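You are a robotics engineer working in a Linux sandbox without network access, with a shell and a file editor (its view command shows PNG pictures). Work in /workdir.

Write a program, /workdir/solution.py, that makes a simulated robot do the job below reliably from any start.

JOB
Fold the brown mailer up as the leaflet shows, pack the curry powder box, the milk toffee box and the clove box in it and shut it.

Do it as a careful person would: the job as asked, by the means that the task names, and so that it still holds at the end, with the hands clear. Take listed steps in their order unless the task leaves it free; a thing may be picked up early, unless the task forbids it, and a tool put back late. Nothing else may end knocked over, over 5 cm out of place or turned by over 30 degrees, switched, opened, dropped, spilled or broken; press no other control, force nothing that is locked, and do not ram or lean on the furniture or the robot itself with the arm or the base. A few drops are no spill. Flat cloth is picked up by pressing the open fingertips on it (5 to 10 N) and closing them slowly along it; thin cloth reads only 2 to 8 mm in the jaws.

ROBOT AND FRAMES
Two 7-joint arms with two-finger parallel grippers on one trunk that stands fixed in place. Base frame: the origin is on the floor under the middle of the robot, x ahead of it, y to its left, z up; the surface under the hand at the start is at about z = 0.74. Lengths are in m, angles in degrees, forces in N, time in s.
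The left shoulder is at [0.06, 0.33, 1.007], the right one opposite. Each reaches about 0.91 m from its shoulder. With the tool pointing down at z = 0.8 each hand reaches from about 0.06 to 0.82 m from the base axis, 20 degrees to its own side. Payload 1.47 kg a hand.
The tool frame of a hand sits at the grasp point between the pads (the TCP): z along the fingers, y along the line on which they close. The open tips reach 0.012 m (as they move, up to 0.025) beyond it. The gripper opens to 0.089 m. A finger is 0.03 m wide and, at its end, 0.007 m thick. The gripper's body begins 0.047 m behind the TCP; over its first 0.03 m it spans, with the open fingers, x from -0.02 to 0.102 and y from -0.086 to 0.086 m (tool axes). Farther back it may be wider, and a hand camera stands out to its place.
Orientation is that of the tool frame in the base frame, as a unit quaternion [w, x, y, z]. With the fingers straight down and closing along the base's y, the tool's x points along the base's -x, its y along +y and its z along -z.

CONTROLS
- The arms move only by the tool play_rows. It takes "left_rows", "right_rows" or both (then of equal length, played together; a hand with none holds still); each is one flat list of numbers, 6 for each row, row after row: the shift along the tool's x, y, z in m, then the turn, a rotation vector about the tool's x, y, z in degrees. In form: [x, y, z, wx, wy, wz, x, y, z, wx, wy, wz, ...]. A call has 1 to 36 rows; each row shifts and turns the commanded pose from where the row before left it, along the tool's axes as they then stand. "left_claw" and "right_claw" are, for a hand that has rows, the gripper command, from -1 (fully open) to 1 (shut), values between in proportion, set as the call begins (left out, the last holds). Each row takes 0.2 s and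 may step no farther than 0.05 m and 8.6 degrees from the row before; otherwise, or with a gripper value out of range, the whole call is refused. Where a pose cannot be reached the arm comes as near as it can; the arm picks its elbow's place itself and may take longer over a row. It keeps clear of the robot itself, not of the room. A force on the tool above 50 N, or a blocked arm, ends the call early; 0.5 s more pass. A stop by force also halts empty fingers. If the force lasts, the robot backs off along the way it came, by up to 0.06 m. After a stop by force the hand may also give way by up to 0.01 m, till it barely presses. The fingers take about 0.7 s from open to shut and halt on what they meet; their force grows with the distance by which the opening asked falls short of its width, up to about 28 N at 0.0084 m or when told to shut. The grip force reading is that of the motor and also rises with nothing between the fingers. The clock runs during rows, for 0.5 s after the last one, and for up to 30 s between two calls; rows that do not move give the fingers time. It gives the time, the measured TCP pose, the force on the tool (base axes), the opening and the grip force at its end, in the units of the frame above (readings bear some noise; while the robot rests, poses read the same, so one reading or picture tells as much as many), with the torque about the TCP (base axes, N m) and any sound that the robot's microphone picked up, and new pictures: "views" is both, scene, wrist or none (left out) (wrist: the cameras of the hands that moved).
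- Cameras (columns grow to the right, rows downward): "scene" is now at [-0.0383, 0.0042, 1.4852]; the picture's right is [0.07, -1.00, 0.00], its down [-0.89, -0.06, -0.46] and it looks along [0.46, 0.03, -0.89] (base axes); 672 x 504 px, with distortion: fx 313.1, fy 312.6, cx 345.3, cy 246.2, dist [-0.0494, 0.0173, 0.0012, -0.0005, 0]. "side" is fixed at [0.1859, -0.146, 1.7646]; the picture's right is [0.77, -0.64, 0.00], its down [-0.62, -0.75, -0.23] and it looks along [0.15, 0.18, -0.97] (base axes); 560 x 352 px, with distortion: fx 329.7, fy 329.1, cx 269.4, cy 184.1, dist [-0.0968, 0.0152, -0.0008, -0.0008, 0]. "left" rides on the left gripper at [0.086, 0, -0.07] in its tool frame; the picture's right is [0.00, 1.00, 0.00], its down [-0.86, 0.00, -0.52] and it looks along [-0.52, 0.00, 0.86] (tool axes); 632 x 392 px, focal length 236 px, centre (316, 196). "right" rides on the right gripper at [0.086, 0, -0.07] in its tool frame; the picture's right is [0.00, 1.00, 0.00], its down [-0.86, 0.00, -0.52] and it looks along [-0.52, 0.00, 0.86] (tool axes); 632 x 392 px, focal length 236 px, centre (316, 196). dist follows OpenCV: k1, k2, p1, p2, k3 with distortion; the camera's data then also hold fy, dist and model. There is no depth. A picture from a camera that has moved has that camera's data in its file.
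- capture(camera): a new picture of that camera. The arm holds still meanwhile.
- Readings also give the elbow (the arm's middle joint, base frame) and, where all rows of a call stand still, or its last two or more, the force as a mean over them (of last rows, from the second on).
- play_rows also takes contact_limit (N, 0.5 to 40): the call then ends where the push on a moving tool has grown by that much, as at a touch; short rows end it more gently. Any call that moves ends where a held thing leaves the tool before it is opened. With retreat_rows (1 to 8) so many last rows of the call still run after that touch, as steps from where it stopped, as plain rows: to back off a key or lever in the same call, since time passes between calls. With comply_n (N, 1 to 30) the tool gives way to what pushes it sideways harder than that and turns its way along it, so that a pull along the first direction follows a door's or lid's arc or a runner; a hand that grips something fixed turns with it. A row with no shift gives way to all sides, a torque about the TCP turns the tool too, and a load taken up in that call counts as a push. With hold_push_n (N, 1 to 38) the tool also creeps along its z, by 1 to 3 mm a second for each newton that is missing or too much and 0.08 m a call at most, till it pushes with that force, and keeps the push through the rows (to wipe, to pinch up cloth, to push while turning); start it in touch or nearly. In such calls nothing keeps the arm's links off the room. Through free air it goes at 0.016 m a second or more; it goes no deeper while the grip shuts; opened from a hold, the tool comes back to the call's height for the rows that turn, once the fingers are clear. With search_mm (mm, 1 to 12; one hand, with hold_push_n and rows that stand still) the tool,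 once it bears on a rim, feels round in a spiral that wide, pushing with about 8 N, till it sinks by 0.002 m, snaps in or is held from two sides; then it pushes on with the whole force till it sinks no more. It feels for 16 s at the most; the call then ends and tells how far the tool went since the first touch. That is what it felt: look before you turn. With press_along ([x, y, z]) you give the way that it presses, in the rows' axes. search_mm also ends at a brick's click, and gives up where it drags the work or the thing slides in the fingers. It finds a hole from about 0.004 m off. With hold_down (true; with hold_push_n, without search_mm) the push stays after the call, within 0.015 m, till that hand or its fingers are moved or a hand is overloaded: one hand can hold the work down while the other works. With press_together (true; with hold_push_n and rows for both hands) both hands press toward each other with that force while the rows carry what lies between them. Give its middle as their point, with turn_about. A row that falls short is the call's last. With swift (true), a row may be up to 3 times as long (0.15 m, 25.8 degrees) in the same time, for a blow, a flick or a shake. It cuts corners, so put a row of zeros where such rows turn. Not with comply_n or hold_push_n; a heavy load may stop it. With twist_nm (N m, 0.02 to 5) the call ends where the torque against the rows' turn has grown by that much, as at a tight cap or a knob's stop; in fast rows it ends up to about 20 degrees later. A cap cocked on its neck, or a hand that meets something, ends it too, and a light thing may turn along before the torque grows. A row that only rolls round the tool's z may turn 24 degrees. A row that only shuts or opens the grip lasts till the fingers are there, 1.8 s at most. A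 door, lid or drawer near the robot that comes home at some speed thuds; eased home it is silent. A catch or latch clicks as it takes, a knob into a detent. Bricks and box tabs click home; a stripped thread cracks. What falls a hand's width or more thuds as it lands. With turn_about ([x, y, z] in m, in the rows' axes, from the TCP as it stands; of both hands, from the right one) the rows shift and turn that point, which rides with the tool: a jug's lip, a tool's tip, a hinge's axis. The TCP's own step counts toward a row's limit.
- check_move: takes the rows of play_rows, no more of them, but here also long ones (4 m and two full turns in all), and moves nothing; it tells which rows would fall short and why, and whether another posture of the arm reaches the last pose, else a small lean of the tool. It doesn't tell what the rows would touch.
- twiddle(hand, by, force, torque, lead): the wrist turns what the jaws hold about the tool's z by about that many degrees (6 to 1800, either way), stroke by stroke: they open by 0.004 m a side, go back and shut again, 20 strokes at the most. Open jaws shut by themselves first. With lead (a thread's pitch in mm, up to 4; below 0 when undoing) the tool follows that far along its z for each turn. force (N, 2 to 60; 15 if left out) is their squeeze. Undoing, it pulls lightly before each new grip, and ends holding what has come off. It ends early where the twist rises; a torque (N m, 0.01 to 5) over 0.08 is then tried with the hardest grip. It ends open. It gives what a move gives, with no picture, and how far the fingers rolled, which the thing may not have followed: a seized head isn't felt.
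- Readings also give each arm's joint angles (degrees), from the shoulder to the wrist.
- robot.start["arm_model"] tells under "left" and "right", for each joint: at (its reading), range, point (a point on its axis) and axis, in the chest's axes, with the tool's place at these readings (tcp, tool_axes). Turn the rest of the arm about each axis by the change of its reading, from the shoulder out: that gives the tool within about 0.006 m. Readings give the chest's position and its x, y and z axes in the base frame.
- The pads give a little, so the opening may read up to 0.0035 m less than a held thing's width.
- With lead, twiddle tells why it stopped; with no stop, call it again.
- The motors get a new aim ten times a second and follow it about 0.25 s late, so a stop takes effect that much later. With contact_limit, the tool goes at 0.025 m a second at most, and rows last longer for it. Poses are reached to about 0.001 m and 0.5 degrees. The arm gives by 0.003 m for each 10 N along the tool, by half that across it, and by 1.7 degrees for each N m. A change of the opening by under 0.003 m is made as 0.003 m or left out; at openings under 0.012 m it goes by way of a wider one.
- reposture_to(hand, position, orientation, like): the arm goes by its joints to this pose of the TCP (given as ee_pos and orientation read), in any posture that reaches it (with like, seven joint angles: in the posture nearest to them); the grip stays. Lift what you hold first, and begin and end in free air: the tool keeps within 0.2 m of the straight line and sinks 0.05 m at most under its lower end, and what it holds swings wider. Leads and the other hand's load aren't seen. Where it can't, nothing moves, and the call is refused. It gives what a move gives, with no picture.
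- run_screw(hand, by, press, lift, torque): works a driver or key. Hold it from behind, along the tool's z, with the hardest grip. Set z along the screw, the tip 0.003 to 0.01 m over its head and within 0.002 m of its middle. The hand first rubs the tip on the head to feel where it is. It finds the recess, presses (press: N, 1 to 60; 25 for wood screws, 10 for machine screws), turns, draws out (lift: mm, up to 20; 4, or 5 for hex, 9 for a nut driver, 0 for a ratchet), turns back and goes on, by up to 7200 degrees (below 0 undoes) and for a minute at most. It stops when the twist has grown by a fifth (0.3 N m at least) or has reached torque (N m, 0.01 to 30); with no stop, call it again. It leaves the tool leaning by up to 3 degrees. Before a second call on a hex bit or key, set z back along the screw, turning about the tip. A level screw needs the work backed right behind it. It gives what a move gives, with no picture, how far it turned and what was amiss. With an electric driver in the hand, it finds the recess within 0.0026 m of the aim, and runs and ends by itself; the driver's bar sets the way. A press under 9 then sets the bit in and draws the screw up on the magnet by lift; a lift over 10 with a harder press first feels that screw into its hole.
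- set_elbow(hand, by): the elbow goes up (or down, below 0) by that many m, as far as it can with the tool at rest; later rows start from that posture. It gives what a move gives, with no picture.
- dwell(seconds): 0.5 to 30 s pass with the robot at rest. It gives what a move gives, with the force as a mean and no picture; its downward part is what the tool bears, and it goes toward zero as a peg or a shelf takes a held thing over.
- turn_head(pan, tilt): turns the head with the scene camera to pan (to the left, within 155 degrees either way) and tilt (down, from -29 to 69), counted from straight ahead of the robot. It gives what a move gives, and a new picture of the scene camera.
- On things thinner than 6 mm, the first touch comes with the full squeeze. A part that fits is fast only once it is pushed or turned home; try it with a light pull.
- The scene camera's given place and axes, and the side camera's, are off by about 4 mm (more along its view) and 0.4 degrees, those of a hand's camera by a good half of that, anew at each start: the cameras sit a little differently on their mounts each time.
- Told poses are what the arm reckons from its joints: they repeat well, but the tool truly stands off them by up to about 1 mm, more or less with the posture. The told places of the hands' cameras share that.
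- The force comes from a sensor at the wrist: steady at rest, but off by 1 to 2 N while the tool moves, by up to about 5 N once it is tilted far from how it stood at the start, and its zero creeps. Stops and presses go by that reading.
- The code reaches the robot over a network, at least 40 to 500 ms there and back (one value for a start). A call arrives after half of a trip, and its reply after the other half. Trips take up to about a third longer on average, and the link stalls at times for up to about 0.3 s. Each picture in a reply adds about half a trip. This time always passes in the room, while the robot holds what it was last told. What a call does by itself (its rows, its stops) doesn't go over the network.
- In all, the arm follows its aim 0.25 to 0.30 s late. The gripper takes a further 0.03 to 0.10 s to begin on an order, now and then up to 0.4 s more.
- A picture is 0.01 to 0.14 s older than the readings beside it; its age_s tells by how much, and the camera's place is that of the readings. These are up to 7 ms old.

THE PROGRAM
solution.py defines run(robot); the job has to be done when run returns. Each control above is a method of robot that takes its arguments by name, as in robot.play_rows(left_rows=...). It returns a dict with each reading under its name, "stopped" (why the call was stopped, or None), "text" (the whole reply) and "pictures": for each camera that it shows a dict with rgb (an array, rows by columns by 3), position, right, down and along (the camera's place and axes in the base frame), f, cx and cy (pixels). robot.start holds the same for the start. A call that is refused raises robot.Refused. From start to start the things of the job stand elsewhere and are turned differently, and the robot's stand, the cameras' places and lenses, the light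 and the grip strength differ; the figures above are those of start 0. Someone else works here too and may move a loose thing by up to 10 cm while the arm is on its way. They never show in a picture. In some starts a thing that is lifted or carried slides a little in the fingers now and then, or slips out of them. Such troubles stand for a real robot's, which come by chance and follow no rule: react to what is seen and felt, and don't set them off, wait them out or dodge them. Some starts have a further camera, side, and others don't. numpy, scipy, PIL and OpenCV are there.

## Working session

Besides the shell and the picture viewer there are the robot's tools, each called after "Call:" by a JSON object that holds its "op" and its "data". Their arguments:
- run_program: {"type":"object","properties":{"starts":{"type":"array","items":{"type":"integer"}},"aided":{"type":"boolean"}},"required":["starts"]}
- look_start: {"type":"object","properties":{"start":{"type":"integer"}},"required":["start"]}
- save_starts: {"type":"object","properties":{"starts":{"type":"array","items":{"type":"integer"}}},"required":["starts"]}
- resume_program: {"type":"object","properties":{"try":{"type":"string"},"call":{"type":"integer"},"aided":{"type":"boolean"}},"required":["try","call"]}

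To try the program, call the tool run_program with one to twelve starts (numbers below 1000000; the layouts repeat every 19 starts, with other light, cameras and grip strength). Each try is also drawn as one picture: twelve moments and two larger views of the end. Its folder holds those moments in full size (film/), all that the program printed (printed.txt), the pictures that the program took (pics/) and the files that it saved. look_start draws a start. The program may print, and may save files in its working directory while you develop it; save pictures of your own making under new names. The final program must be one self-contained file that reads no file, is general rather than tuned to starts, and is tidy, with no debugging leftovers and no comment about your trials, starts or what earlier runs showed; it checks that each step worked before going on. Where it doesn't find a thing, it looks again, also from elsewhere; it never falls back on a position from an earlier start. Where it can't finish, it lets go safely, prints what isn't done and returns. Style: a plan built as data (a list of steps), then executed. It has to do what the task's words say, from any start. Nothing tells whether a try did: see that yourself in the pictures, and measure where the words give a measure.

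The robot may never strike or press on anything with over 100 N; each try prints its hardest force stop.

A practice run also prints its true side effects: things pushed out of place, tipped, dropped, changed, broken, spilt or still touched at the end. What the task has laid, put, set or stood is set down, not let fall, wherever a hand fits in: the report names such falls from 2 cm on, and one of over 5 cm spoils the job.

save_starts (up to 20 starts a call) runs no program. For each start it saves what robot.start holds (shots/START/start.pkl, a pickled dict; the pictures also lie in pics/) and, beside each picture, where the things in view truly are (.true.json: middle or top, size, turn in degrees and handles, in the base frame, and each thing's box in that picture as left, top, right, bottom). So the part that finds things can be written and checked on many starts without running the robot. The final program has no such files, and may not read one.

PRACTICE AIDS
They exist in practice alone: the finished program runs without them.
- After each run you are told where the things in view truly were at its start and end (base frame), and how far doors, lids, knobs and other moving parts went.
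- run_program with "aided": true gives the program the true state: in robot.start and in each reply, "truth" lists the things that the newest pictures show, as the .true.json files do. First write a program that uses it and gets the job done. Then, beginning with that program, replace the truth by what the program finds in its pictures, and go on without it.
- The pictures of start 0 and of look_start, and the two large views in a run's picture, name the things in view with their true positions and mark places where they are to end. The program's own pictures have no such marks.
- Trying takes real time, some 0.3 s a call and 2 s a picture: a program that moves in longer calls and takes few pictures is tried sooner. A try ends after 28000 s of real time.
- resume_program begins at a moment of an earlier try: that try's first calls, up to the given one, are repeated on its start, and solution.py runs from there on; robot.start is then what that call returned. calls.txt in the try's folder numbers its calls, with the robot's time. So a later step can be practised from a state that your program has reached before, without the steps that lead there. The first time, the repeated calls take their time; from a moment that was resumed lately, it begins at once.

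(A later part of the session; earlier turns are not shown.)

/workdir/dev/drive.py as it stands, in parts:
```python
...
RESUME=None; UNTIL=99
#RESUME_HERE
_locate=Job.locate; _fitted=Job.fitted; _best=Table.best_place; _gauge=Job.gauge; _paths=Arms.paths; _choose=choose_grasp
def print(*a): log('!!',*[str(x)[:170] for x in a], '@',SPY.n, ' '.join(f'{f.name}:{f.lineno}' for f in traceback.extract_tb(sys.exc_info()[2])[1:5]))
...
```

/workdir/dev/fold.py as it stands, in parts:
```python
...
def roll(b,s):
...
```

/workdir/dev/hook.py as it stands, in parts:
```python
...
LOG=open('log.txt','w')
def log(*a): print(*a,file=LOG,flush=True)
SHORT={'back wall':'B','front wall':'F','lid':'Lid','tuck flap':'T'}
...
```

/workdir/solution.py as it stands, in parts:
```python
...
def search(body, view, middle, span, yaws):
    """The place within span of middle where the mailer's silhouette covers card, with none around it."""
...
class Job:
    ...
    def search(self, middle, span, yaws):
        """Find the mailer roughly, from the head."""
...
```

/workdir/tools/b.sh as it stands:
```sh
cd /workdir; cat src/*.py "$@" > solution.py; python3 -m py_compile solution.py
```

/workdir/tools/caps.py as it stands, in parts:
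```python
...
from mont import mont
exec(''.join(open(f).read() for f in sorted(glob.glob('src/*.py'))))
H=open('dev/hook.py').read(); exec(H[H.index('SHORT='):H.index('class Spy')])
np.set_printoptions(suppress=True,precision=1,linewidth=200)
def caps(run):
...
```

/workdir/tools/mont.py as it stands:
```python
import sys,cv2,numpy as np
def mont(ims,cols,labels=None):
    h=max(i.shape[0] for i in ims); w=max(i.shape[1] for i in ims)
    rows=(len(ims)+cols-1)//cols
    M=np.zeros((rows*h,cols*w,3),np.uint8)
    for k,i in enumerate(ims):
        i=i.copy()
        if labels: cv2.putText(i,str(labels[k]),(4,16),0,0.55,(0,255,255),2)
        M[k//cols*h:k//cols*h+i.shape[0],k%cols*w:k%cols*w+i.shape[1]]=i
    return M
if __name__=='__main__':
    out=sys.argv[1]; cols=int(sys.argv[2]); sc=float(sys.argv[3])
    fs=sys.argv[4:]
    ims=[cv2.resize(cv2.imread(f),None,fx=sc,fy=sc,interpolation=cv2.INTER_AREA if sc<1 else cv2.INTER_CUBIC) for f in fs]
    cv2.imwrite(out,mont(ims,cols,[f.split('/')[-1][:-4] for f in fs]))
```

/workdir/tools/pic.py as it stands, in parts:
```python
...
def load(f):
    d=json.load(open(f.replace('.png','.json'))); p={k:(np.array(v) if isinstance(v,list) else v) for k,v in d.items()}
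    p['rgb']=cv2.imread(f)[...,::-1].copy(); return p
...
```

```bash
cd /workdir && cat src/f_fold.py
```

```text
# ---------------------------------------------------------------- folding the tray

NEAR_EDGE = (-15, 0, 0)
CAMERA_EDGE = (15, 0, 0)
EAR_IN = 65
FINGER = np.array([(x, y * half, z) for x in (-15, 15) for y in (-1, 1) for half, z in ((6.5, 0), (12, -10))])


class Lever:
    """A hand at work on one wall: x points out from the floor's middle and y along the crease."""

    def __init__(self, hand, frame, heading, turn, gap):
        self.hand, self.frame, self.turn, self.gap = hand, frame.turned(heading), turn, gap
        self.flip = np.array([cos(turn), cos(turn), 1])
        self.inward = -self.frame.axes[:, 0]

    def __call__(self, x, y, z, lean=(0, 0), spin=0, at=NEAR_EDGE):
        return Stance(self.hand, self.frame, self.turn + spin, lean, self.flip * at, self.gap)(x, y, z)

    def tip(self, at=NEAR_EDGE):
        return self.hand.tip(self.frame, self.flip * at)

    def force(self):
        return self.hand.force(self.frame)


def outer_face(hinge, along, angle):
    """The point (x, z) on the outside of a wall that stands at this angle."""
    return np.array([hinge + along * cos(angle) + 1.5 * sin(angle), 1.5 + along * sin(angle) - 1.5 * cos(angle)])


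def pin(hand, stance, u, v, force):
    """Set shut fingers on the card and leave them pressing."""
    hand.go(stance(u, v, 40), step=25)
    hand.go(stance(u, v, 13), step=10)
    if not hand.go(stance(u, v, -4), step=3, touch=3):
        raise Snag("there is no card under the holding hand")
    hand.bear_down(force, rest=6)


def pry(lever, edge, y, force, lift, strides):
    """Walk two fingers in turn up the cut edge of flat card, pressing on it, until both are under it."""
    hand, half = lever.hand, lever.gap / 2 + 3.5

    def corner(finger):
        return -15, finger * half, 0

    def on(finger, x, z, roll, spin):
        return lever(x, y - finger * half, z, (0, roll * finger), -spin * finger, corner(finger))

    hand.go(on(1, edge + 8, 32, 0, 4), gap=lever.gap, rest=1, step=25)
    hand.go(on(1, edge + 8, 6, 0, 4), step=5, guard=4)
    if not hand.go(on(1, edge + 8, -4, 0, 4), step=3, touch=2):
        raise Snag("there is no table in front of the card's edge")
    low = lever.tip(corner(1))[2] + 0.6
    hand.go(on(1, edge + 7, low, 0, 4))
    if not hand.go(on(1, edge - 8, low, 0, 4), step=2, touch=2):
        raise Snag("the card's edge was not felt")
    hand.push(force, lever.inward, rest=4)
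    roll, finger = np.degrees(np.arcsin(lift / (lever.gap + 10))), 1
    for _ in range(strides):
        x = lever.tip(corner(finger))[0]
        hand.push(force, lever.inward, on(finger, x, low + lift, roll, 4), on(finger, x, low + lift, roll, 0),
                  on(-finger, x, low + 0.3, -roll, 4), step=1, turn=1.5)
        finger = -finger
    x = lever.tip(corner(finger))[0]
    hand.push(force, lever.inward, on(finger, x, low + 1, 0, 4), on(finger, x, low + 1, 0, 0), step=1.5, turn=2)
    return lever.tip()[0]


def push_onto_table(job):
    """Push the flat blank on by its front edge if there is no table for the fingers in front of it."""
    hand = job.right
    for _ in range(3):
        job.look(hand)
        short = 10 - job.table.depth(job.frame.to_base([[-127, -72, 0], [-127, -12, 0]])).min()
        if short <= 0:
            return
        lever, travel = Lever(hand, job.frame, 180, 0, 70), min((short + 8) / cos(job.frame.yaw), 70)
        hand.go(lever(-15, 0, 200), lever(-15, 0, 20), gap=lever.gap)
        hand.go(lever(-15, 0, -4), step=3, touch=2)
        low = lever.tip()[2] - CARD + 0.9
        hand.go(lever(-15, 0, 20), lever(127, 0, 20), lever(127, 0, 8), step=20)
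        hand.go(lever(127, 0, low), lever(117 - travel, 0, low), step=4, guard=10)
        hand.go(lever(125 - travel, 0, low), lever(125 - travel, 0, 100), step=20)
        job.mailer = job.mailer.moved([*job.frame.to_base([travel, 0, 0])[:2], job.frame.yaw])
    raise Snag("the blank still hangs over the table's edge")


def raise_front_wall(job):
    holder, hand, y = job.left, job.right, 42
    push_onto_table(job)
    stance = Stance(holder, job.frame, 0, (8, 35))
    job.perch(holder)
    holder.go(stance(32, 120, 200, lean=(0, 0)), stance(32, 20, 100))
    job.arms.call("set_elbow", hand=holder.name, by=0.1)
    pin(holder, stance, 28, 20, 26)
    job.confirm(hand)
    lever = Lever(hand, job.frame, 180, 0, 40)
    hand.go(lever(125, 130, 130), lever(125, y, 60), gap=lever.gap)
    pry(lever, 117, y, 6, lift=6, strides=3)
    for before, angle in ((15, 30), (30, 45), (45, 58)):
        x, z = lever.tip()[::2] + outer_face(0, 60.5, angle) - outer_face(0, 60.5, before)
        hand.push(5, lever.inward, lever(x, y, z), step=1.5)

    def against(angle):
        x, z = outer_face(52, 52, angle)
        return lever(x, y, z)

    hand.go(lever(outer_face(52, 60.5, 70)[0], y, 46), *map(against, range(90, 151, 10)), step=5, rest=2)
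    job.arms.dwell(6)
    hand.go(*map(against, range(140, 89, -10)), lever(85, y, 50), lever(90, y, 75), step=8)
    job.perch(hand, lever(90, 140, 100))
    holder.rise(100)
    job.perch(holder)


def footprint(job):
    """The zones that the mailer itself takes up on the table."""
    zones = []
    for corners in job.mailer.corners().values():
        low, high = job.frame.from_base(corners).min(0), job.frame.from_base(corners).max(0)
        if low[2] < 20 and min(high[:2] - low[:2]) > 20:
            zones.append(Zone((low[0], high[0]), (low[1], high[1]), Table.HEIGHTS[0]))
    return zones


def make_room(job, needs):
    """Draw the mailer along by one of its walls if a piece of work needs it elsewhere."""
    for _ in range(3):
        job.update_boxes(job.look(job.right))
        goal = job.table.best_place(job.mailer.place, needs, footprint(job), job.boxes.values())
        if goal is None:
            return
        if job.mailer.state["left wall"] > 85:
            hand = job.left
            job.look(hand)
            grip = grip_side_wall(job, LEFT, -10, 24, -10)
        else:
            hand, grip = job.right, grip_front_wall(job)
        places = np.linspace(job.mailer.place, goal, 6)[1:]
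        hand.go(*(grip(job.mailer.moved(place).frame) for place in places), step=10, turn=3, rest=2)
        job.mailer = job.mailer.moved(goal)
        hand.release(32)
        hand.rise(110)
        job.look(hand)
        if np.linalg.norm((job.mailer.place - goal) * [1, 1, 2]) < 15:
            return


def grip_front_wall(job):
    """The right hand takes hold of the front wall. Gives the grip's pose for any frame."""
    hand = job.right

    def grip(frame, z=28):
        return Stance(hand, frame, 90, (0, -10))(-59, -40, z)

    hand.go(grip(job.frame, 160), grip(job.frame, 80), gap=34)
    hand.go(grip(job.frame), step=5, guard=4)
    grasp(hand, 1, 6)
    return grip


def grasp(hand, least, most, *poses):
    hand.go(*poses, gap=0, rest=5)
    if not least - 1 < hand.opening() < most:
        raise Snag(f"the {hand.name} fingers shut to {hand.opening():.0f} mm, not on what they should")


def raise_back_wall(job):
    """Lift the back wall by the far end of the lid, then crease it from behind."""
    holder, hand, y, length = job.right, job.left, -35, 224.3
    job.look(holder)
    stance = Stance(holder, job.frame, -90, (0, -24), CAMERA_EDGE)
    holder.go(stance(-25, -152, 200, lean=(0, 0)), stance(-25, -152, 130))
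    pin(holder, stance, -25, -152, 30)
    job.perch(hand)
    job.confirm(hand)
    lever = Lever(hand, job.frame, 0, -180, 40)
    hand.go(lever(260, y, 200), lever(289, y, 80), gap=lever.gap)
    start = np.degrees(np.arcsin(34 / length))
    hinge = pry(lever, 281, y, 3, lift=11, strides=4) - length * cos(start) + 1.5

    def under_edge(angle):
        return lever(hinge + np.interp(angle, [start, 30], [length, length - 1.5]) * cos(angle), y,
                     length * sin(angle) - np.interp(angle, [start, 90], [33, 12]))

    def behind(angle, along, spin=180):
        x, z = outer_face(hinge, along, angle)
        return lever(x + 15, y, z, spin=spin, at=(0, 0, 0))

    for angles in [[angle] for angle in (12, 16, 20, 24, 28, 33, 39, 46)] + [[55, 65, 75, 85]]:
        hand.go(*map(under_edge, angles), step=6, rest=3)
        if lever.force()[0] > 2.2:
            hinge += min(2, 0.6 * (lever.force()[0] - 1.6))
    hand.go(*(behind(angle, 205, 0) for angle in (95, 105, 115)), step=12)
    hand.go(behind(120, 205), gap=0)
    hand.go(behind(122, 150), behind(120, 100), behind(120, 52), step=10)
    hand.go(behind(130, 52), behind(138, 52), step=4, rest=2)
    hand.push(11, lever.frame.axes @ [-sin(140), 0, cos(140)], rest=36)
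    clear = Stance(hand, job.frame, 0)
    hand.go(*(behind(angle, 52) for angle in (140, 125, 115)), clear(75, y, 50, lean=(5, 0)),
            clear(130, y, 55, lean=(5, 0)), step=10)
    job.perch(hand, clear(130, y, 265))
    holder.rise(120)
    job.perch(holder)


def fold_ear(job, side, end):
    """Push an ear of the back wall (end 1) or the front wall (end -1) well past square, so that it stays in."""
    hand, angles = job.hands[side], [30, 40, 60, 90, 110, 130]

    def against(angle, away=0):
        if end < 0:
            azimuth, lean = (-135, (0, 8)) if side == LEFT else (-45, (-10, -10))
        else:
            azimuth = side * np.interp(angle, angles, [5, 15, 20, 30, 30, 30])
            lean = (np.interp(angle, angles, [-26, -24, -22, -20, -22, -16]),
                    side * np.interp(angle, angles, [38, 35, 35, 35, 38, 42]))
        corners = FINGER @ attitude(azimuth, *lean).T
        along = np.array([-end * sin(angle), side * cos(angle), 0])
        normal = np.array([end * cos(angle), side * sin(angle), 0])
        corner = corners[np.argmin(corners @ normal)]
        out = np.interp(angle, [60, 80], [45, 41]) if end > 0 else 39
        place = ([end * 57.5, side * 92.4, 7 - corners[:, 2].min()]
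                 + along * (out - 0.7 * corner @ along) + normal * (1.5 + away - corner @ normal))
        return Stance(hand, job.frame, azimuth, lean)(*place)

    ready = against(-12, 6)
    outside = [ready + [*(job.frame.axes @ [0, side * out, up]), 0, 0, 0] for out, up in ((70, 130), (30, 25))]
    hand.go(np.array([*job.perch_pose(hand)[:3], ready[3], 0, 0]), outside[0], gap=0)
    hand.go(outside[1], step=25)
    hand.go(ready, step=8)
    hand.go(*map(against, (0, 15, 30, 45, 60, 75, 90, 105, 120, 130, 138)), step=6, rest=2)
    job.arms.dwell(5)
    hand.go(*map(against, (125, 110, 95, 80)), against(68, 4), step=8)
    hand.go(hand.shifted(job.frame, -25 * (end > 0), 60 * side, 80), step=20)


def fold_ears(job, side):
    holder, hand = job.hands[-side], job.hands[side]
    job.look(holder)
    azimuth, lean, u, v = (-180, (-5, 4), -30, 40) if holder.side == LEFT else (-90, (-5, -12), -4, -55)
    stance = Stance(holder, job.frame, azimuth, lean, CAMERA_EDGE)
    job.perch(hand)
    holder.go(stance(-40, 130 * holder.side, 200), stance(u, v, 90))
    pin(holder, stance, u, v, 25)
    job.confirm(hand)
    for end, name in ((1, "back"), (-1, "front")):
        if job.mailer.state[f"{hand.name} {name} ear"] < EAR_IN:
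            fold_ear(job, side, end)
    job.perch(hand)
    holder.rise(80)
    job.perch(holder)


def hold_front_wall(job):
    """The right hand holds the front wall upright and the floor down."""
    hand = job.right
    stance = Stance(hand, job.frame, -90, (0, -6), CAMERA_EDGE)
    hand.go(stance(-60, -55, max(hand.tip(job.frame)[2], 100)), stance(-60, -55, 80), gap=34)
    hand.go(stance(-60, -55, 40), stance(-56.5, -55, 8), step=10)
    grasp(hand, 1, 6, stance(-56.5, -55, 6))
    hand.bear_down(22, rest=12)


def grip_side_wall(job, side, u, z, lean):
    """The hand of this side takes hold of its finished wall. Gives the grip's pose for any frame."""
    hand = job.hands[side]

    def grip(frame, height=z):
        return Stance(hand, frame, -180 * side, (lean, 0))(u, side * 92.3, height)

    hand.go(grip(job.frame, 130) + [*job.frame.axes @ [-20, 0, 0], 0, 0, 0], grip(job.frame, 80), gap=30)
    hand.go(grip(job.frame), step=10, guard=8)
    grasp(hand, 7, 13)
    return grip


def let_go_of_wall(job, hand):
    hand.release(30)
    hand.rise(100)


def lining_face(angle, along, wall):
    """The point (v, z) on the outside of the lining, when it has turned this far down from upright."""
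    return np.array([95.8 - 7 * sin(wall) - along * sin(angle) + 1.5 * cos(angle),
                     62.4 + 7 * cos(wall) + along * cos(angle) + 1.5 * sin(angle)])


def astride(job, side):
    """Makes poses of a hand over its side wall, from the place (v, z) of its inner finger and the opening."""
    stance = Stance(job.hands[side], job.frame, -180 * side, (-8, 0))
    return lambda v, z, gap=0: stance(-2, side * (v + gap / 2), z, gap=gap)


def lift_side_wall(job, side):
    """Raise a side wall and turn its lining over the ears until it lies level."""
    hand, over = job.hands[side], astride(job, side)
    lever = Lever(hand, job.frame, 90 * side, -180 * side, 52)
    hand.go(lever(170, 0, 200), lever(232, 0, 130), gap=lever.gap)
    hinge = pry(lever, 224.5, 0, 3.5, lift=9, strides=3) - 124.5
    for angles in ((12, 14, 16, 18), (24, 30), (40, 50, 60, 68)):
        hand.go(*(lever(hinge + 126 * cos(angle), 0, 127 * sin(angle), at=(-15, 0, -21),
                        lean=(np.interp(angle, [10, 18, 40, 68], [0, 35, 35, 0]), 0)) for angle in angles),
                step=6, turn=5, rest=2)
    x, _, z = lever.tip()
    hand.go(*(Stance(hand, job.frame, -side * (90 + spin), (-8 * spin / 90, 0))(
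        -2, side * (x + 15 * cos(spin) + 12 * sin(spin)), z) for spin in range(0, 91, 15)), gap=0, step=8)
    hand.go(over(135, 95), over(116, 92), step=6)
    hand.go(*(over(*lining_face(angle, 21, max(angle - 12, angle / 2)) + [6.5, 1]) for angle in (15, 35, 55, 75, 90)),
            step=4, rest=2)


def lock_side_wall(job, side):
    """Straddle the wall, bring its lining down inside, squeeze it in and press its tabs into the floor."""
    hand, over, clicks = job.hands[side], astride(job, side), job.arms.clicks
    hand.go(over(70, 72), over(60, 76), step=4, rest=2)
    for gap in (14, 25, 36, 47, 56):
        hand.go(over(60 - 0.08 * gap, 76, gap), gap=gap, step=8)
    idle, out = hand.force(job.frame), 0

    def leaning():
        """How much farther out the wall stands, by its push on the outer finger."""
        return np.clip(0.4 * (side * (hand.force(job.frame) - idle)[1] - 1), 0, 3)

    hand.go(over(53, 66, 56), over(50, 57, 56), step=4, rest=2)
    for angle, along in ((115, 43), (130, 45), (143, 49), (153, 52), (160, 52)):
        v, z = lining_face(angle, along, 88) + [0, 1]
        hand.go(over(v + out, z, 99.5 - v), gap=99.5 - v, step=4, rest=2)
        out += leaning()
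    for gap in (23, 17, 11, 0, 0, 0, 0):
        z += np.clip(0.4 * (hand.force(job.frame)[2] + 1), 0, 3)
        hand.go(over(98 + out - max(gap, 10), z, max(gap, 10)), gap=gap, step=2, rest=3)
        out += leaning()
        if hand.opening() < 10.2:
            break
    hand.release(24)
    hand.go(over(80.3 + out, 85, 24), step=10, exact=False)
    hand.go(over(91.5 + out, 80), gap=0, rest=3)
    hand.go(over(91.5 + out, 58), step=3, touch=3)
    hand.push(24 if job.arms.clicks < clicks + 2 else 12, [0, 0, -1], rest=12)
    hand.rise(70)


def fold_left_wall(job):
    """The first side wall closes only while the front wall and the back wall are held upright."""
    holder, hand = job.right, job.left
    job.look(holder)
    job.perch(hand)
    holder.go(Stance(holder, job.frame, -90)(-40, -130, 200))
    hold_front_wall(job)
    job.confirm(hand)
    lift_side_wall(job, LEFT)
    let_go_of_wall(job, holder)
    behind = Stance(holder, job.frame, -90, (0, -22))
    round_lid = [behind(-60, -70, 130), behind(-30, -160, 200), behind(165, -160, 200), behind(165, -55, 200)]
    holder.go(*round_lid, gap=0)
    holder.go(behind(47, -55, 200), step=10, rest=2)
    hand.go(astride(job, LEFT)(74, 64), step=2, rest=2)
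    holder.go(behind(110, -55, 200), step=15)
    holder.go(*reversed(round_lid))
    hold_front_wall(job)
    lock_side_wall(job, LEFT)
    job.perch(hand)
    let_go_of_wall(job, holder)
    job.perch(holder)


def fold_right_wall(job):
    holder, hand = job.left, job.right
    job.look(holder)
    grip_side_wall(job, LEFT, -4, 11, -10)
    holder.bear_down(20, rest=12)
    job.perch(hand)
    job.confirm(hand)
    lift_side_wall(job, RIGHT)
    hand.go(astride(job, RIGHT)(74, 64), step=2, rest=2)
    lock_side_wall(job, RIGHT)
    job.perch(hand)
    let_go_of_wall(job, holder)
    job.perch(holder)
```

```bash
cd /workdir && cat src/g_shut.py src/h_check.py src/i_plan.py; cat tools/mock.py
```

```text
# ---------------------------------------------------------------- packing and shutting

# Balls (x, y, z, radius) in tool axes, from between the tips, that fill the half-open hand above its fingers.
HAND_BALLS = np.array([(0, -56, -64, 22), (0, 56, -64, 22), (0, -36, -90, 34), (0, 36, -90, 34), (-44, 0, -126, 24),
                       (86, 0, -96, 30), (45, 0, -105, 20), (0, 0, -140, 50), (0, 0, -200, 45)])
# How a box is taken: the hand's azimuth, its offset along the box toward the camera's side, and the opening.
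Grasp = namedtuple("Grasp", "azimuth offset gap")
BOX_LEAN = 16


def box_size(box):
    return np.array([*(2 * np.max(box.panels["box"].outline, 0)), box.thickness])


def over_box(job, box, hold, z):
    return Stance(job.right, Frame(*box.frame.origin, hold.azimuth), 0, (BOX_LEAN, 0),
                  gap=box_size(box)[1])(hold.offset, 0, z)


def choose_grasp(job, name):
    """The grasp that keeps the fingers clear of the other boxes and the hand clear of the mailer."""
    box, card = job.boxes[name], job.mailer.rim_points(slice(None), 0)

    def cost(hold):
        pose = over_box(job, box, hold, 9)
        axes = attitude(*pose[3:])
        tips = pose[:3] + finger_reach(hold.gap) * axes[:, 2]
        balls = tips + HAND_BALLS[:, :3] @ axes.T
        fingers = tips + [(x, side * (hold.gap / 2 + y), 0) for x in range(-18, 19, 6) for y in (0, 11)
                          for side in (-1, 1)] @ axes.T
        rooms = [np.min(np.linalg.norm(card[:, None] - balls, axis=2) - HAND_BALLS[:, 3]) - 8]
        rooms += [np.max(abs(other.frame.from_base(fingers)[:, :2]) - box_size(other)[:2] / 2, 1).min()
                  for other in job.boxes.values() if other is not box]
        return (np.sum(np.maximum(7 - np.array(rooms), 0) ** 2) + 0.3 * abs(hold.offset)
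                + (box_size(box)[1] - hold.gap) + abs(hold.azimuth - 120) / 30)

    azimuths = wrapped(box.frame.yaw, 180) + np.array([-180, 0, 180])
    return min((Grasp(azimuth, offset, box_size(box)[1] + slack) for azimuth in azimuths if -90 < azimuth < 200
                for offset in range(-18, 25, 6) for slack in (20, 14, 9)), key=cost)


def pick_up(job, name):
    """Come down over a box, looking at it on the way, and shut the fingers on it."""
    hand = job.right
    job.seek_box(name)
    hold = choose_grasp(job, name)
    hand.go(Stance(hand, job.frame, hold.azimuth - job.frame.yaw)(-20, -250, 200), exact=False)
    for _ in range(4):
        box = job.boxes[name]
        hand.go(over_box(job, box, hold, 160), gap=88.9)
        job.update_boxes(job.view(hand))
        hand.go(over_box(job, job.boxes[name], hold, 60), gap=hold.gap)
        box, seen = job.boxes[name], find_box(name, job.view(hand), job.mailer, box.frame.origin, 150)
        if seen is None:
            job.perch(hand, over_box(job, box, hold, 200))
            job.seek_box(name)
        else:
            job.boxes[name] = seen
        planned, hold = hold, choose_grasp(job, name)
        if seen and np.linalg.norm(seen.place[:2] - box.place[:2]) < 12 and abs(planned.azimuth - hold.azimuth) < 20:
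            break
    else:
        raise Snag(f"the {name} does not stay in sight")
    box = job.boxes[name]
    hand.go(over_box(job, box, hold, 36), gap=hold.gap, step=15, rest=1)
    hand.go(over_box(job, box, hold, 9), step=5, guard=4)
    grasp(hand, box_size(box)[1] - 4, box_size(box)[1] + 3)
    return box, hold


def pack(job, name, v):
    """Set a box into the tray lengthwise from front to back, and push it aside to v."""
    hand, inner = job.right, np.clip(v, -36, 36)
    job.perch(job.left)
    box, hold = pick_up(job, name)
    length, width, _ = box_size(box)
    middle = np.clip(hold.offset, length / 2 - 49, 49 - length / 2)

    def put(across, z, azimuth=180):
        return Stance(hand, job.frame, azimuth, about_z(azimuth)[:2, 0] * BOX_LEAN, gap=width)(
            middle - hold.offset, across, z)

    try:
        hand.go(over_box(job, box, hold, 40), step=15, carrying=True)
        beside = job.frame.from_base(box.frame.origin)
        hand.go(Stance(hand, job.frame, hold.azimuth - job.frame.yaw, about_z(hold.azimuth - job.frame.yaw)[:2, 0]
                       * BOX_LEAN, gap=width)(beside[0], min(beside[1], -250), 40),
                put(-250, 40, hold.azimuth - job.frame.yaw), put(-250, 40), put(-200, 88), step=25, carrying=True)
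        job.locate(job.left)
        hand.go(put(inner, 88), step=25, carrying=True)
        hand.go(put(inner, 20), step=5, guard=4, carrying=True)
    finally:
        del job.boxes[name]
        if hand.opening() > width - 6:
            hand.go(hand.shifted(job.frame, 0, 0, 5 - hand.tip(job.frame)[2]), step=3, touch=2, exact=False)
            hand.release(width + 6)
    hand.go(put(inner, 50), step=15)
    if v != inner:
        behind = np.sign(v) * (width / 2 + 13)
        hand.go(put(inner - 1.2 * behind, 45), gap=0, rest=2)
        hand.go(put(inner - 1.2 * behind, 13), step=5, guard=4)
        hand.go(put(v - behind, 13), step=4)
        hand.go(put(v - 1.2 * behind, 13), put(0, 50), step=15)
    job.perch(hand, put(0, 130))


def fold_wing(job, side):
    """Fold a wing of the lid in, while the other hand steadies the lid by its flap."""
    holder, hand = job.hands[-side], job.hands[side]
    job.look(holder)
    job.perch(hand)
    clamp = Stance(holder, job.frame, -90)
    holder.go(clamp(-20, 150 * holder.side, 260), clamp(52, 35 * holder.side, 260), gap=50)
    holder.go(clamp(52, 35 * holder.side, 195), step=10)
    grasp(holder, 1, 6, clamp(56, 35 * holder.side, 195))
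    holder.bear_down(5, rest=6)
    job.confirm(hand)
    stance = Stance(hand, job.frame, -180 * side, (0, 55 * side))
    corners = FINGER @ attitude(-180 * side, 0, 55 * side).T

    def against(angle, away=0):
        along, normal = np.array([-sin(angle), side * cos(angle), 0]), np.array([cos(angle), side * sin(angle), 0])
        corner = np.array([np.interp(angle, [60, 120], [-15, 15]), -4 * side, 0])
        out = np.interp(angle, [0, 60, 90, 105], [30, 36, 40, 38])
        return stance(*[56, 84.4 * side, 128] + along * (out - corner @ along)
                      + normal * (1.5 + away - (corners @ normal).min()))

    hand.go(stance(0, 200 * side, 190, lean=(0, 30 * side)), stance(85, 180 * side, 160))
    hand.go(against(0, 12), step=10)
    hand.go(*map(against, (0, 15, 30, 45, 60, 75, 90, 105, 120, 135, 146)), step=6, rest=2)
    job.arms.dwell(5)
    hand.go(*map(against, (135, 120, 105, 90)), against(75, 8), step=8)
    job.perch(hand, hand.shifted(job.frame, -10, 60 * side, 40))
    holder.release(40)
    holder.rise(65)
    job.perch(holder)


def lid_point(lid, along, out):
    """The point (u, z) that lies out from the lid's middle plane, when it has turned this far from upright."""
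    return np.array([57 - along * sin(lid) + out * cos(lid), 62.4 + along * cos(lid) + out * sin(lid)])


def flap_point(lid, flap, along, out):
    return lid_point(lid, 109.6, 0) + lid_point(lid + flap, along, out) - lid_point(0, 0, 0)


def fold_flap(job):
    """Kink the flap at its crease, then press it well past square."""
    holder, hand = job.right, job.left
    job.look(holder)
    job.perch(hand)
    grip_side_wall(job, RIGHT, -30, 24, -14)
    holder.bear_down(15, rest=10)
    job.confirm(hand)

    def clamp(angle, along):
        u, z = flap_point(0, angle, along, 0)
        return Stance(hand, job.frame, -90, (-angle, 0))(u, 45, z)

    def press(angle, along=54, above=0):
        u, z = flap_point(2, angle, along, 1.5)
        return Stance(hand, job.frame, -180, (0, 10), (0 if along == 54 else -15, 6.5, 0))(u, 35, z + above)

    hand.go(Stance(hand, job.frame, -90)(-20, 150, 270), clamp(0, 100), gap=50)
    hand.go(clamp(0, 22.5), step=10)
    grasp(hand, 1, 6)
    hand.go(*(clamp(angle, 22.5) for angle in (10, 20, 30, 40, 50)), turn=5, rest=3)
    job.arms.dwell(3)
    hand.go(clamp(40, 22.5), clamp(27, 22.5), turn=5)
    hand.go(gap=30, rest=3)
    hand.resync()
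    hand.go(clamp(27, 90), step=15)
    hand.go(press(25, above=50), gap=0)
    hand.go(press(25, above=3), step=15)
    hand.go(*map(press, (35, 50, 60, 70, 80, 90)), press(100, 40), press(110, 40), step=5, rest=2)
    job.arms.dwell(4)
    hand.go(press(95, 40), press(80), press(65), press(60, above=50), step=8)
    job.perch(hand)
    let_go_of_wall(job, holder)
    job.perch(holder)


def shut_lid(job):
    """The right hand turns the lid down while the left keeps the flap bent, so that it goes inside the front wall."""
    left, right = job.left, job.right
    job.look(right)
    job.look(left)
    on_lid = Stance(right, job.frame, 0, (12, -20), (-15, 6.5, 0))
    on_flap = Stance(left, job.frame, -180, (-8, 20), (-15, 6.5, 0))

    def lid(angle, along=60, away=0):
        u, z = lid_point(angle, along, away - 1.5)
        return on_lid(u, 0, z)

    def flap(lid_angle, angle, away=0):
        u, z = flap_point(lid_angle, angle, 37, 1.5 + away)
        return on_flap(u, 0, z)

    right.go(on_lid(0, -170, 240, lean=(0, 0)), on_lid(110, -60, 240), gap=0)
    right.go(lid(2, 110, 25), lid(2, 60, 25), step=20)
    right.go(lid(2, 60, 4), step=8)
    left.go(flap(3, 62, 30), gap=0, step=25)
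    left.go(flap(3, 62, 8), step=8)
    path = [(6, 70), (12, 80), (20, 90), (30, 95), (40, 100), (48, 106), (54, 112), (58, 112), (62, 112), (68, 108)]
    job.arms.play({left: [flap(*angles) for angles in path], right: [lid(angles[0]) for angles in path]}, step=5, rest=2)
    left.go(flap(68, 100), flap(68, 100, 14), step=5, rest=2)
    left.go(on_flap(-100, 150, 180, lean=(0, 14)))
    right.go(lid(72), lid(78, 62), lid(84, 70), lid(88, 80), step=4, rest=2)
    right.push(12, [0, 0, -1], rest=15)
    job.arms.dwell(5)
    right.go(right.shifted(job.frame, 0, 0, 14), step=2, rest=2)
    right.rise(120)
    job.perch(right)
    job.perch(left)


# ---------------------------------------------------------------- checks

def survey_made(job):
    return job.table is not None


def angles_from(name, usual):
    return [{name: angle} for angle in (usual, *range(0, 96, 5))]


def wall_stands(job, name, usual, least):
    job.note({name: usual})
    job.gauge([job.look(job.right, doubtful=[name])], angles_from(name, usual))
    return job.mailer.state[name] >= least


def ears_in(job, side):
    hand = job.hands[side]
    ears = [f"{hand.name} {end} ear" for end in ("back", "front")]
    job.note(dict.fromkeys(ears, 80))
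    job.look(hand, doubtful=ears)
    hand.go(Stance(hand, job.frame, -90 * side)(0, 156 * side, 150), gap=88.9, rest=1)
    view = job.view(hand)
    job.perch(hand)
    for ear in ears:
        job.gauge([view], angles_from(ear, 80))
    return all(job.mailer.state[ear] >= EAR_IN for ear in ears)


def side_wall_locked(job, side):
    """A side wall stays upright only when its tabs are in the floor."""
    hand = job.hands[side]
    parts = [f"{hand.name} {part}" for part in ("wall", "ridge", "lining")]
    choices = [(90, 90, 90)] + [(wall, *curl) for wall in range(0, 76, 5) for curl in ((0, 0), (40, 15), (50, 55))]
    job.note(dict.fromkeys(parts, 90))
    job.gauge([job.look(hand, doubtful=parts)], [dict(zip(parts, angles)) for angles in choices])
    if job.mailer.state[parts[0]] < 90:
        return False
    job.note({f"{hand.name} back ear": 90, f"{hand.name} front ear": 90, "front wall": 89, "back wall": 89})
    return True


def box_inside(job, name):
    hand = job.right
    job.look(hand)
    hand.go(Stance(hand, job.frame, 180)(0, -150, 200), Stance(hand, job.frame, 180, (-16, 0))(5, 0, 170), gap=88.9)
    view = job.view(hand)
    job.perch(hand)
    spots = job.frame.to_base([(u, v, 20) for u in range(-54, 55, 2) for v in range(-86, 87, 2)])
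    area = 4 * sample(box_colour(name, view, job.mailer).astype(np.float32), view.project(spots)).sum()
    if area > 500:
        job.packed.append(name)
    return name in job.packed


def lid_part_folded(job, name, usual, least):
    job.note({name: usual})
    views = [job.look(hand, 260, doubtful=[name]) for hand in job.hands.values()]
    job.gauge(views, angles_from(name, usual))
    return job.mailer.state[name] >= least


def lid_shut(job):
    before = {name: job.mailer.state[name] for name in job.mailer.family(["lid"])}
    job.note(dict.fromkeys(before, 90))
    views = [job.look(hand, 260, doubtful=["lid"]) for hand in job.hands.values()]
    job.gauge(views, [dict.fromkeys(before, 90)] + [before | {"lid": angle} for angle in range(0, 84, 4)])
    return job.mailer.state["lid"] == 90


# ---------------------------------------------------------------- the plan

def on_right(zones):
    return [Zone(zone.u, (-zone.v[1], -zone.v[0]), zone.height) for zone in zones]


EAR_ZONES = [Zone((-110, 110), (92, 205), 3), Zone((-130, 125), (92, 245), 35), Zone((-170, 155), (92, 272), 65),
             Zone((-110, 150), (250, 298), 100)]
WALL_ZONES = [Zone((-42, 42), (220, 265), 3), Zone((-82, 82), (200, 280), 35), Zone((-60, 60), (220, 345), 65),
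              Zone((-50, 50), (345, 382), 100)]
WING_ZONES = [Zone((-90, 125), (96, 260), 100), Zone((0, 145), (260, 355), 150)]
BACK_WALL_ROOM = Needs(75, [Zone((281, 320), (-75, 5), 3), Zone((250, 335), (-115, 45), 35),
                            Zone((281, 365), (-100, 30), 100), Zone((-50, 0), (-285, -224), 35)])
EAR_ROOM = Needs(90, EAR_ZONES + on_right(EAR_ZONES))
LEFT_WALL_ROOM = Needs(90, WALL_ZONES + [Zone((120, 225), (-200, -20), 150)])
RIGHT_WALL_ROOM = Needs(90, on_right(WALL_ZONES))
PACKING_ROOM = Needs(90, [Zone((-100, 150), (-170, -92), 3)])
LID_ROOM = Needs(90, WING_ZONES + on_right(WING_ZONES) + [Zone((57, 230), (-100, 20), 150)])

# The room that a step needs is made first; `act` and `check` are a function with its arguments after the job.
Step = namedtuple("Step", "name room act check")
PLAN = [
    Step("find the blank and the boxes", None, (survey,), (survey_made,)),
    Step("raise the front wall", None, (raise_front_wall,), (wall_stands, "front wall", 84, 65)),
    Step("raise the back wall", BACK_WALL_ROOM, (raise_back_wall,), (wall_stands, "back wall", 78, 60)),
    Step("fold the right ears in", EAR_ROOM, (fold_ears, RIGHT), (ears_in, RIGHT)),
    Step("fold the left ears in", EAR_ROOM, (fold_ears, LEFT), (ears_in, LEFT)),
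    Step("fold and lock the left wall", LEFT_WALL_ROOM, (fold_left_wall,), (side_wall_locked, LEFT)),
    Step("fold and lock the right wall", RIGHT_WALL_ROOM, (fold_right_wall,), (side_wall_locked, RIGHT)),
    *(Step(f"pack the {name}", PACKING_ROOM, (pack, name, v), (box_inside, name))
      for name, v in zip(BOXES, (54, -54, 0))),
    Step("fold the left wing in", LID_ROOM, (fold_wing, LEFT), (lid_part_folded, "left wing", 85, 75)),
    Step("fold the right wing in", LID_ROOM, (fold_wing, RIGHT), (lid_part_folded, "right wing", 85, 75)),
    Step("fold the flap", LID_ROOM, (fold_flap,), (lid_part_folded, "flap", 64, 50)),
    Step("shut the lid", LID_ROOM, (shut_lid,), (lid_shut,)),
]
TRIES = 3


def attempt(job, what, function, *arguments):
    """Gives what the function gives; after a snag it frees the hands and gives None."""
    troubles = (Snag, job.robot.Refused)
    try:
        return function(job, *arguments)
    except troubles as trouble:
        print(f"{what}: {trouble}")
    for _ in range(TRIES):
        try:
            return job.let_go()
        except troubles as trouble:
            print(f"letting go: {trouble}")


def carry_out(job, step):
    for _ in range(TRIES):
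        if step.room:
            attempt(job, f"making room to {step.name}", make_room, step.room)
        attempt(job, step.name, *step.act)
        if attempt(job, f"checking after: {step.name}", *step.check):
            return True
    return False


def run(robot):
    job = Job(robot)
    for index, step in enumerate(PLAN):
        if not carry_out(job, step):
            print("Not done:", "; ".join(later.name for later in PLAN[index:]))
            return
    print("The mailer is folded, packed and shut.")
"""Dry run of the plan with a kinematic stand-in, to catch slips of the pen."""
import sys,os,pickle,zlib,glob; os.chdir('/workdir'); sys.path.insert(0,'tools')
exec(open('tools/caps.py').read())
D=pickle.loads(zlib.decompress(open('runs/049_start9/state_01.z','rb').read())); S=pickle.load(open('shots/9/start.pkl','rb'))
PIC=[c for c in caps('049_start9') if c['cam']=='right'][-1]['p']
class Mock:
    class Refused(Exception): pass
    def __init__(s): s.start=dict(S); s.r=dict(S); s.n=0; s.rows=0
    def play_rows(s,**k):
        s.n+=1; r=s.r=dict(s.r); r['stopped']=None
        for h in('left','right'):
            if h+'_rows' not in k: continue
            rows=np.reshape(k[h+'_rows'],(-1,6)); assert 1<=len(rows)<=36 and np.linalg.norm(rows[:,:3],axis=1).max()<=.05 and np.linalg.norm(rows[:,3:],axis=1).max()<=8.6,(np.linalg.norm(rows[:,:3],axis=1).max(),np.linalg.norm(rows[:,3:],axis=1).max())
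            p=np.array(r[h+'_ee_pos']); R=Rotation.from_quat(np.roll(r[h+'_orientation'],-1)); s.rows+=len(rows)
            for q in rows: p=p+R.apply(q[:3]); R=R*Rotation.from_rotvec(q[3:],degrees=True)
            r[h+'_ee_pos']=p; r[h+'_orientation']=np.roll(R.as_quat(),1)
            if h+'_claw' in k: r[h+'_finger_gap']=np.interp(k[h+'_claw'],[-1,0,.6,1],[88.9,44.5,17.5,0])/1000
        if k.get('contact_limit',9)<=3: r['stopped']='as much as'
        return r
    def dwell(s,**k): return s.r
    set_elbow=dwell
    def capture(s,camera): return dict(pictures={camera:PIC})
def grasp(hand,least,most,*poses):
    hand.go(*poses,gap=0,rest=5); hand.arms.reply[hand.name+'_finger_gap']=(least+most)/2000
Job.locate=lambda s,h,d=():(s.view(h),0)
g=Job.gauge
def gauge(s,v,c): g(s,v,c); s.note(c[0])
Job.gauge=gauge
def mkbox(k):
    q=BOXES[k]; b=Body({"box":Panel(None,(0,0),0,mirrored([(-q.length/2,q.width/2),(q.length/2,q.width/2)]))},q.height,0); b.state=D['boxes'][k]; return b
find_box=lambda n,*a: mkbox(n)
box_colour=lambda n,v,m: np.ones(v.shape,bool)
ROWS=[]; _p=Arms.paths
def paths(goals,*a):
    r=_p(goals,*a); f=sys._getframe(1)
    while f.f_code.co_name in('play','go','push','bear_down','rise','release'): f=f.f_back
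    for h,p in r.items(): ROWS.append((STEP,f.f_code.co_name,f.f_lineno,h.name,np.array(p),max(h.gap,h.opening()),dict(job.mailer.state)))
    return r
Arms.paths=staticmethod(paths)
robot=Mock(); job=Job(robot); job.mailer.state=D['state']|dict(x=390,y=170,yaw=0); job.table=Table.__new__(Table); job.table.__dict__=D['table']
for s,(c,aim,gap) in D['hands'].items(): job.hands[s].camera.__dict__=c
for STEP,step in list(enumerate(PLAN))[1:]:
    n=robot.n; ok=carry_out(job,step); print(STEP,ok,robot.n-n,job.mailer.place,end='; ')
job.left.go(job.left.shifted(job.frame,0,0,-100)); job.let_go()
print(robot.n,robot.rows); pickle.dump(ROWS,open('/tmp/rows.pkl','wb'))
```

```bash
cd /workdir && python3 - <<'E'
s=open('dev/hook.py').read()
s=s.replace("def log(*a): print(*a,file=LOG,flush=True)","def log(*a): LOG.write(' '.join(map(str,a))+'\\n'); LOG.flush()")
open('dev/hook.py','w').write(s)
E
cat > tools/r.sh <<'E'
# usage: r.sh run start step [until] : build solution.py that resumes at this step of that run
cd /workdir; python3 - "$@" <<'PY'
import sys,glob,base64,zlib,pickle,os,re
run=[r for r in glob.glob(f'runs/{int(sys.argv[1]):03d}_*') if re.search(r'start%s(\D|$)'%sys.argv[2],r)][0]; z=open(f'{run}/state_{int(sys.argv[3]):02d}.z','rb').read()
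src=''.join(open(f).read() for f in sorted(glob.glob('src/*.py'))+['dev/hook.py','dev/drive.py'])
until=sys.argv[4] if len(sys.argv)>4 else '99'
src=src.replace('#RESUME_HERE',f"RESUME='{base64.b64encode(z).decode()}'; UNTIL={until}")
open('solution.py','w').write(src); compile(src,'s','exec')
print('try',os.path.basename(run),'call',pickle.loads(zlib.decompress(z))['n'],len(z))
PY
E
cat > tools/smoke.py <<'E'
"""Runs the built solution.py (with hooks) against a kinematic stand-in that replays pictures: catches slips in the hooks."""
import sys,os,pickle,glob,numpy as np; sys.path.insert(0,'/workdir/tools'); os.chdir('/workdir')
G={}; exec(open('tools/caps.py').read(),G)
C=G['caps']('049_start9'); S=pickle.load(open('shots/9/start.pkl','rb'))
from scipy.spatial.transform import Rotation
class Mock:
    class Refused(Exception): pass
    def __init__(s): s.start=dict(S); s.r=dict(S); s.k={c:[x['p'] for x in C if x['cam']==c] for c in('left','right','scene')}; s.n=0
    def play_rows(s,**k):
        r=s.r=dict(s.r,pictures={}); r['stopped']=None; s.n+=1
        if s.n>60: raise RuntimeError('enough')
        for h in('left','right'):
            if h+'_rows' not in k: continue
            rows=np.reshape(k[h+'_rows'],(-1,6)); p=np.array(r[h+'_ee_pos']); R=Rotation.from_quat(np.roll(r[h+'_orientation'],-1))
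            for q in rows:
                if k.get('contact_limit',9)<=3 and p[2]<0.7685: break
                p=p+R.apply(q[:3]); R=R*Rotation.from_rotvec(q[3:],degrees=True)
            r[h+'_ee_pos']=p; r[h+'_orientation']=np.roll(R.as_quat(),1)
            if h+'_claw' in k: r[h+'_finger_gap']=np.interp(k[h+'_claw'],[-1,0,.6,1],[88.9,44.5,17.5,0])/1000
        if k.get('contact_limit',9)<=3: r['stopped']='as much as'
        return r
    def dwell(s,**k): return s.r
    set_elbow=dwell
    def capture(s,camera): return dict(pictures={camera:s.k[camera].pop(0) if s.k[camera] else S['pictures'][camera]},truth=C[0]['truth'])
src=open('solution.py').read(); os.makedirs('/tmp/smoke',exist_ok=True); os.chdir('/tmp/smoke')
N={}; exec(compile(src,'solution.py','exec'),N); N['run'](Mock())
E
sh tools/b.sh dev/hook.py dev/drive.py && python3 tools/smoke.py; grep -v "^[0-9]" /tmp/smoke/log.txt | cut -c1-200 | head -40
```

```text
== 0 find the blank and the boxes n 0 t 0
== FAILED attempt
    return function(job, *arguments)
  File "solution.py", line 807, in survey
    job.search(WORK_AREA, 320, range(-180, 180, 5))
    ~~~~~~~~~~^^^^^^^^^^^^^^^^^^^^^^^^^^^^^^^^^^^^^
  File "solution.py", line 724, in search
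    for view in self.head_views():
                ~~~~~~~~~~~~~~~^^
  File "solution.py", line 690, in head_views
    yield View(self.robot.capture(camera="scene")["pictures"]["scene"], self.head, WORK_AREA)
               ~~~~~~~~~~~~~~~~~~^^^^^^^^^^^^^^^^
  File "solution.py", line 1603, in call
    if rep.get('truth'): s.truth={t['name']:t for t in rep['truth']}
                                  ~^^^^^^^^
TypeError: string indices must be integers, not 'str'
Traceback (most recent call last):
  File "solution.py", line 1675, in run
    if not carry_out(job,step): log('== GAVE UP',robot.angles()); break
           ~~~~~~~~~^^^^^^^^^^
  File "solution.py", line 1561, in carry_out
    attempt(job, step.name, *step.act)
    ~~~~~~~^^^^^^^^^^^^^^^^^^^^^^^^^^^
  File "solution.py", line 1547, in attempt
    return function(job, *arguments)
  File "solution.py", line 807, in survey
    job.search(WORK_AREA, 320, range(-180, 180, 5))
    ~~~~~~~~~~^^^^^^^^^^^^^^^^^^^^^^^^^^^^^^^^^^^^^
  File "solution.py", line 724, in search
    for view in self.head_views():
                ~~~~~~~~~~~~~~~^^
  File "solution.py", line 690, in head_views
    yield View(self.robot.capture(camera="scene")["pictures"]["scene"], self.head, WORK_AREA)
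               ~~~~~~~~~~~~~~~~~~^^^^^^^^^^^^^^^^
  File "solution.py", line 1603, in call
    if rep.get('truth'): s.truth={t['name']:t for t in rep['truth']}
                                  ~^^^^^^^^
TypeError: string indices must be integers, not 'str'

During handling of the above exception, another exception occurred:

Traceback (most recent call last):
  File "/workdir/tools/smoke.py", line 26, in <module>
    N={}; exec(compile(src,'solution.py','exec'),N); N['run'](Mock())
                                                     ~~~~~~~~^^^^^^^^
  File "solution.py", line 1678, in run
    log('== FAILED',traceback.format_exc()[-700:]); robot.capture(camera='scene'); log(robot.angles())
                                                    ~~~~~~~~~~~~~^^^^^^^^^^^^^^^^
  File "solution.py", line 1603, in call
    if rep.get('truth'): s.truth={t['name']:t for t in rep['truth']}
                                  ~^^^^^^^^
TypeError: string indices must be integers, not 'str'
```

```bash
cd /workdir && sed -i "s/truth=C\[0\]\['truth'\])/truth=list(C[0]['truth'].values()))/" tools/smoke.py && python3 tools/smoke.py 2>&1 | tail -5; grep -v "^[0-9]" /tmp/smoke/log.txt | cut -c1-200 | head -30
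```

```text
== 0 find the blank and the boxes n 0 t 0
   >> 4 l [332.6 165.2  -7.8] err [-4.4  2.2  0.1] sup 0.58 [0.3 0.3 0.1] 
== 1 raise the front wall n 21 t 0
   >> 23 r [335.9 160.6  -7.6] err [-1.  -2.3  0.4] sup 0.98 [0.2 0.3 0.1] 
   >> 30 r [346.4 158.5  -7.7] err [ 9.4 -4.5  0.3] sup 0.98 [0.2 0.3 0.1] 
   >> 38 r [346.6 159.   -7.7] err [ 9.7 -4.   0.2] sup 0.82 [0.2 0.3 0.1] 
   >> 59 r [350.  156.   -5.5] err [13.  -7.   2.4] sup 0.94 [0.2 0.4 0.1] 
   GAUGE {'front wall': 84} 
== 2 raise the back wall n 59 t 0
   >> 61 r [300.7 172.7  -0.2] err [-36.3   9.7   7.7] sup 0.99 [0.2 0.3 0.1] 
   >> 63 r [291.7 176.1   3.5] err [-45.2  13.2  11.4] sup 0.65 [0.2 0.5 0.1] 
   PLACE [291.7 176.1   3.5] -> [299.7 168.1 -12. ] crowding [0.] [12.2] depth [105.9]
!! making room to raise the back wall: the right fingers shut to 0 mm, not on what they should @ 66 make_room:972 grip_front_wall:992 grasp:999
   >> 75 r [385.1 168.1   0.4] err [48.2  5.1  8.3] sup 0.61 [0.2 0.5 0.1] 
   >> 77 r [386.6 167.3   0.4] err [49.7  4.3  8.3] sup 0.66 [0.2 0.4 0.1] 
== FAILED n go
    return self.arms.play({self: poses}, {} if gap is None else {self: gap}, **options)
           ~~~~~~~~~~~~~~^^^^^^^^^^^^^^^^^^^^^^^^^^^^^^^^^^^^^^^^^^^^^^^^^^^^^^^^^^^^^^
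  File "solution.py", line 537, in play
    self.call("play_rows", **options)
    ~~~~~~~~~^^^^^^^^^^^^^^^^^^^^^^^^
  File "solution.py", line 489, in call
    self.reply = getattr(self.robot, control)(**arguments)
                 ~~~~~~~~~~~~~~~~~~~~~~~~~~~~^^^^^^^^^^^^^
  File "solution.py", line 1602, in call
    rep=getattr(s.r,name)(**k); s.n+=1
  File "/workdir/tools/smoke.py", line 11, in play_rows
    if s.n>60: raise RuntimeError('enough')
               ^^^^^^^^^^^^^^^^^^^^^^^^^^^^
RuntimeError: enough
```

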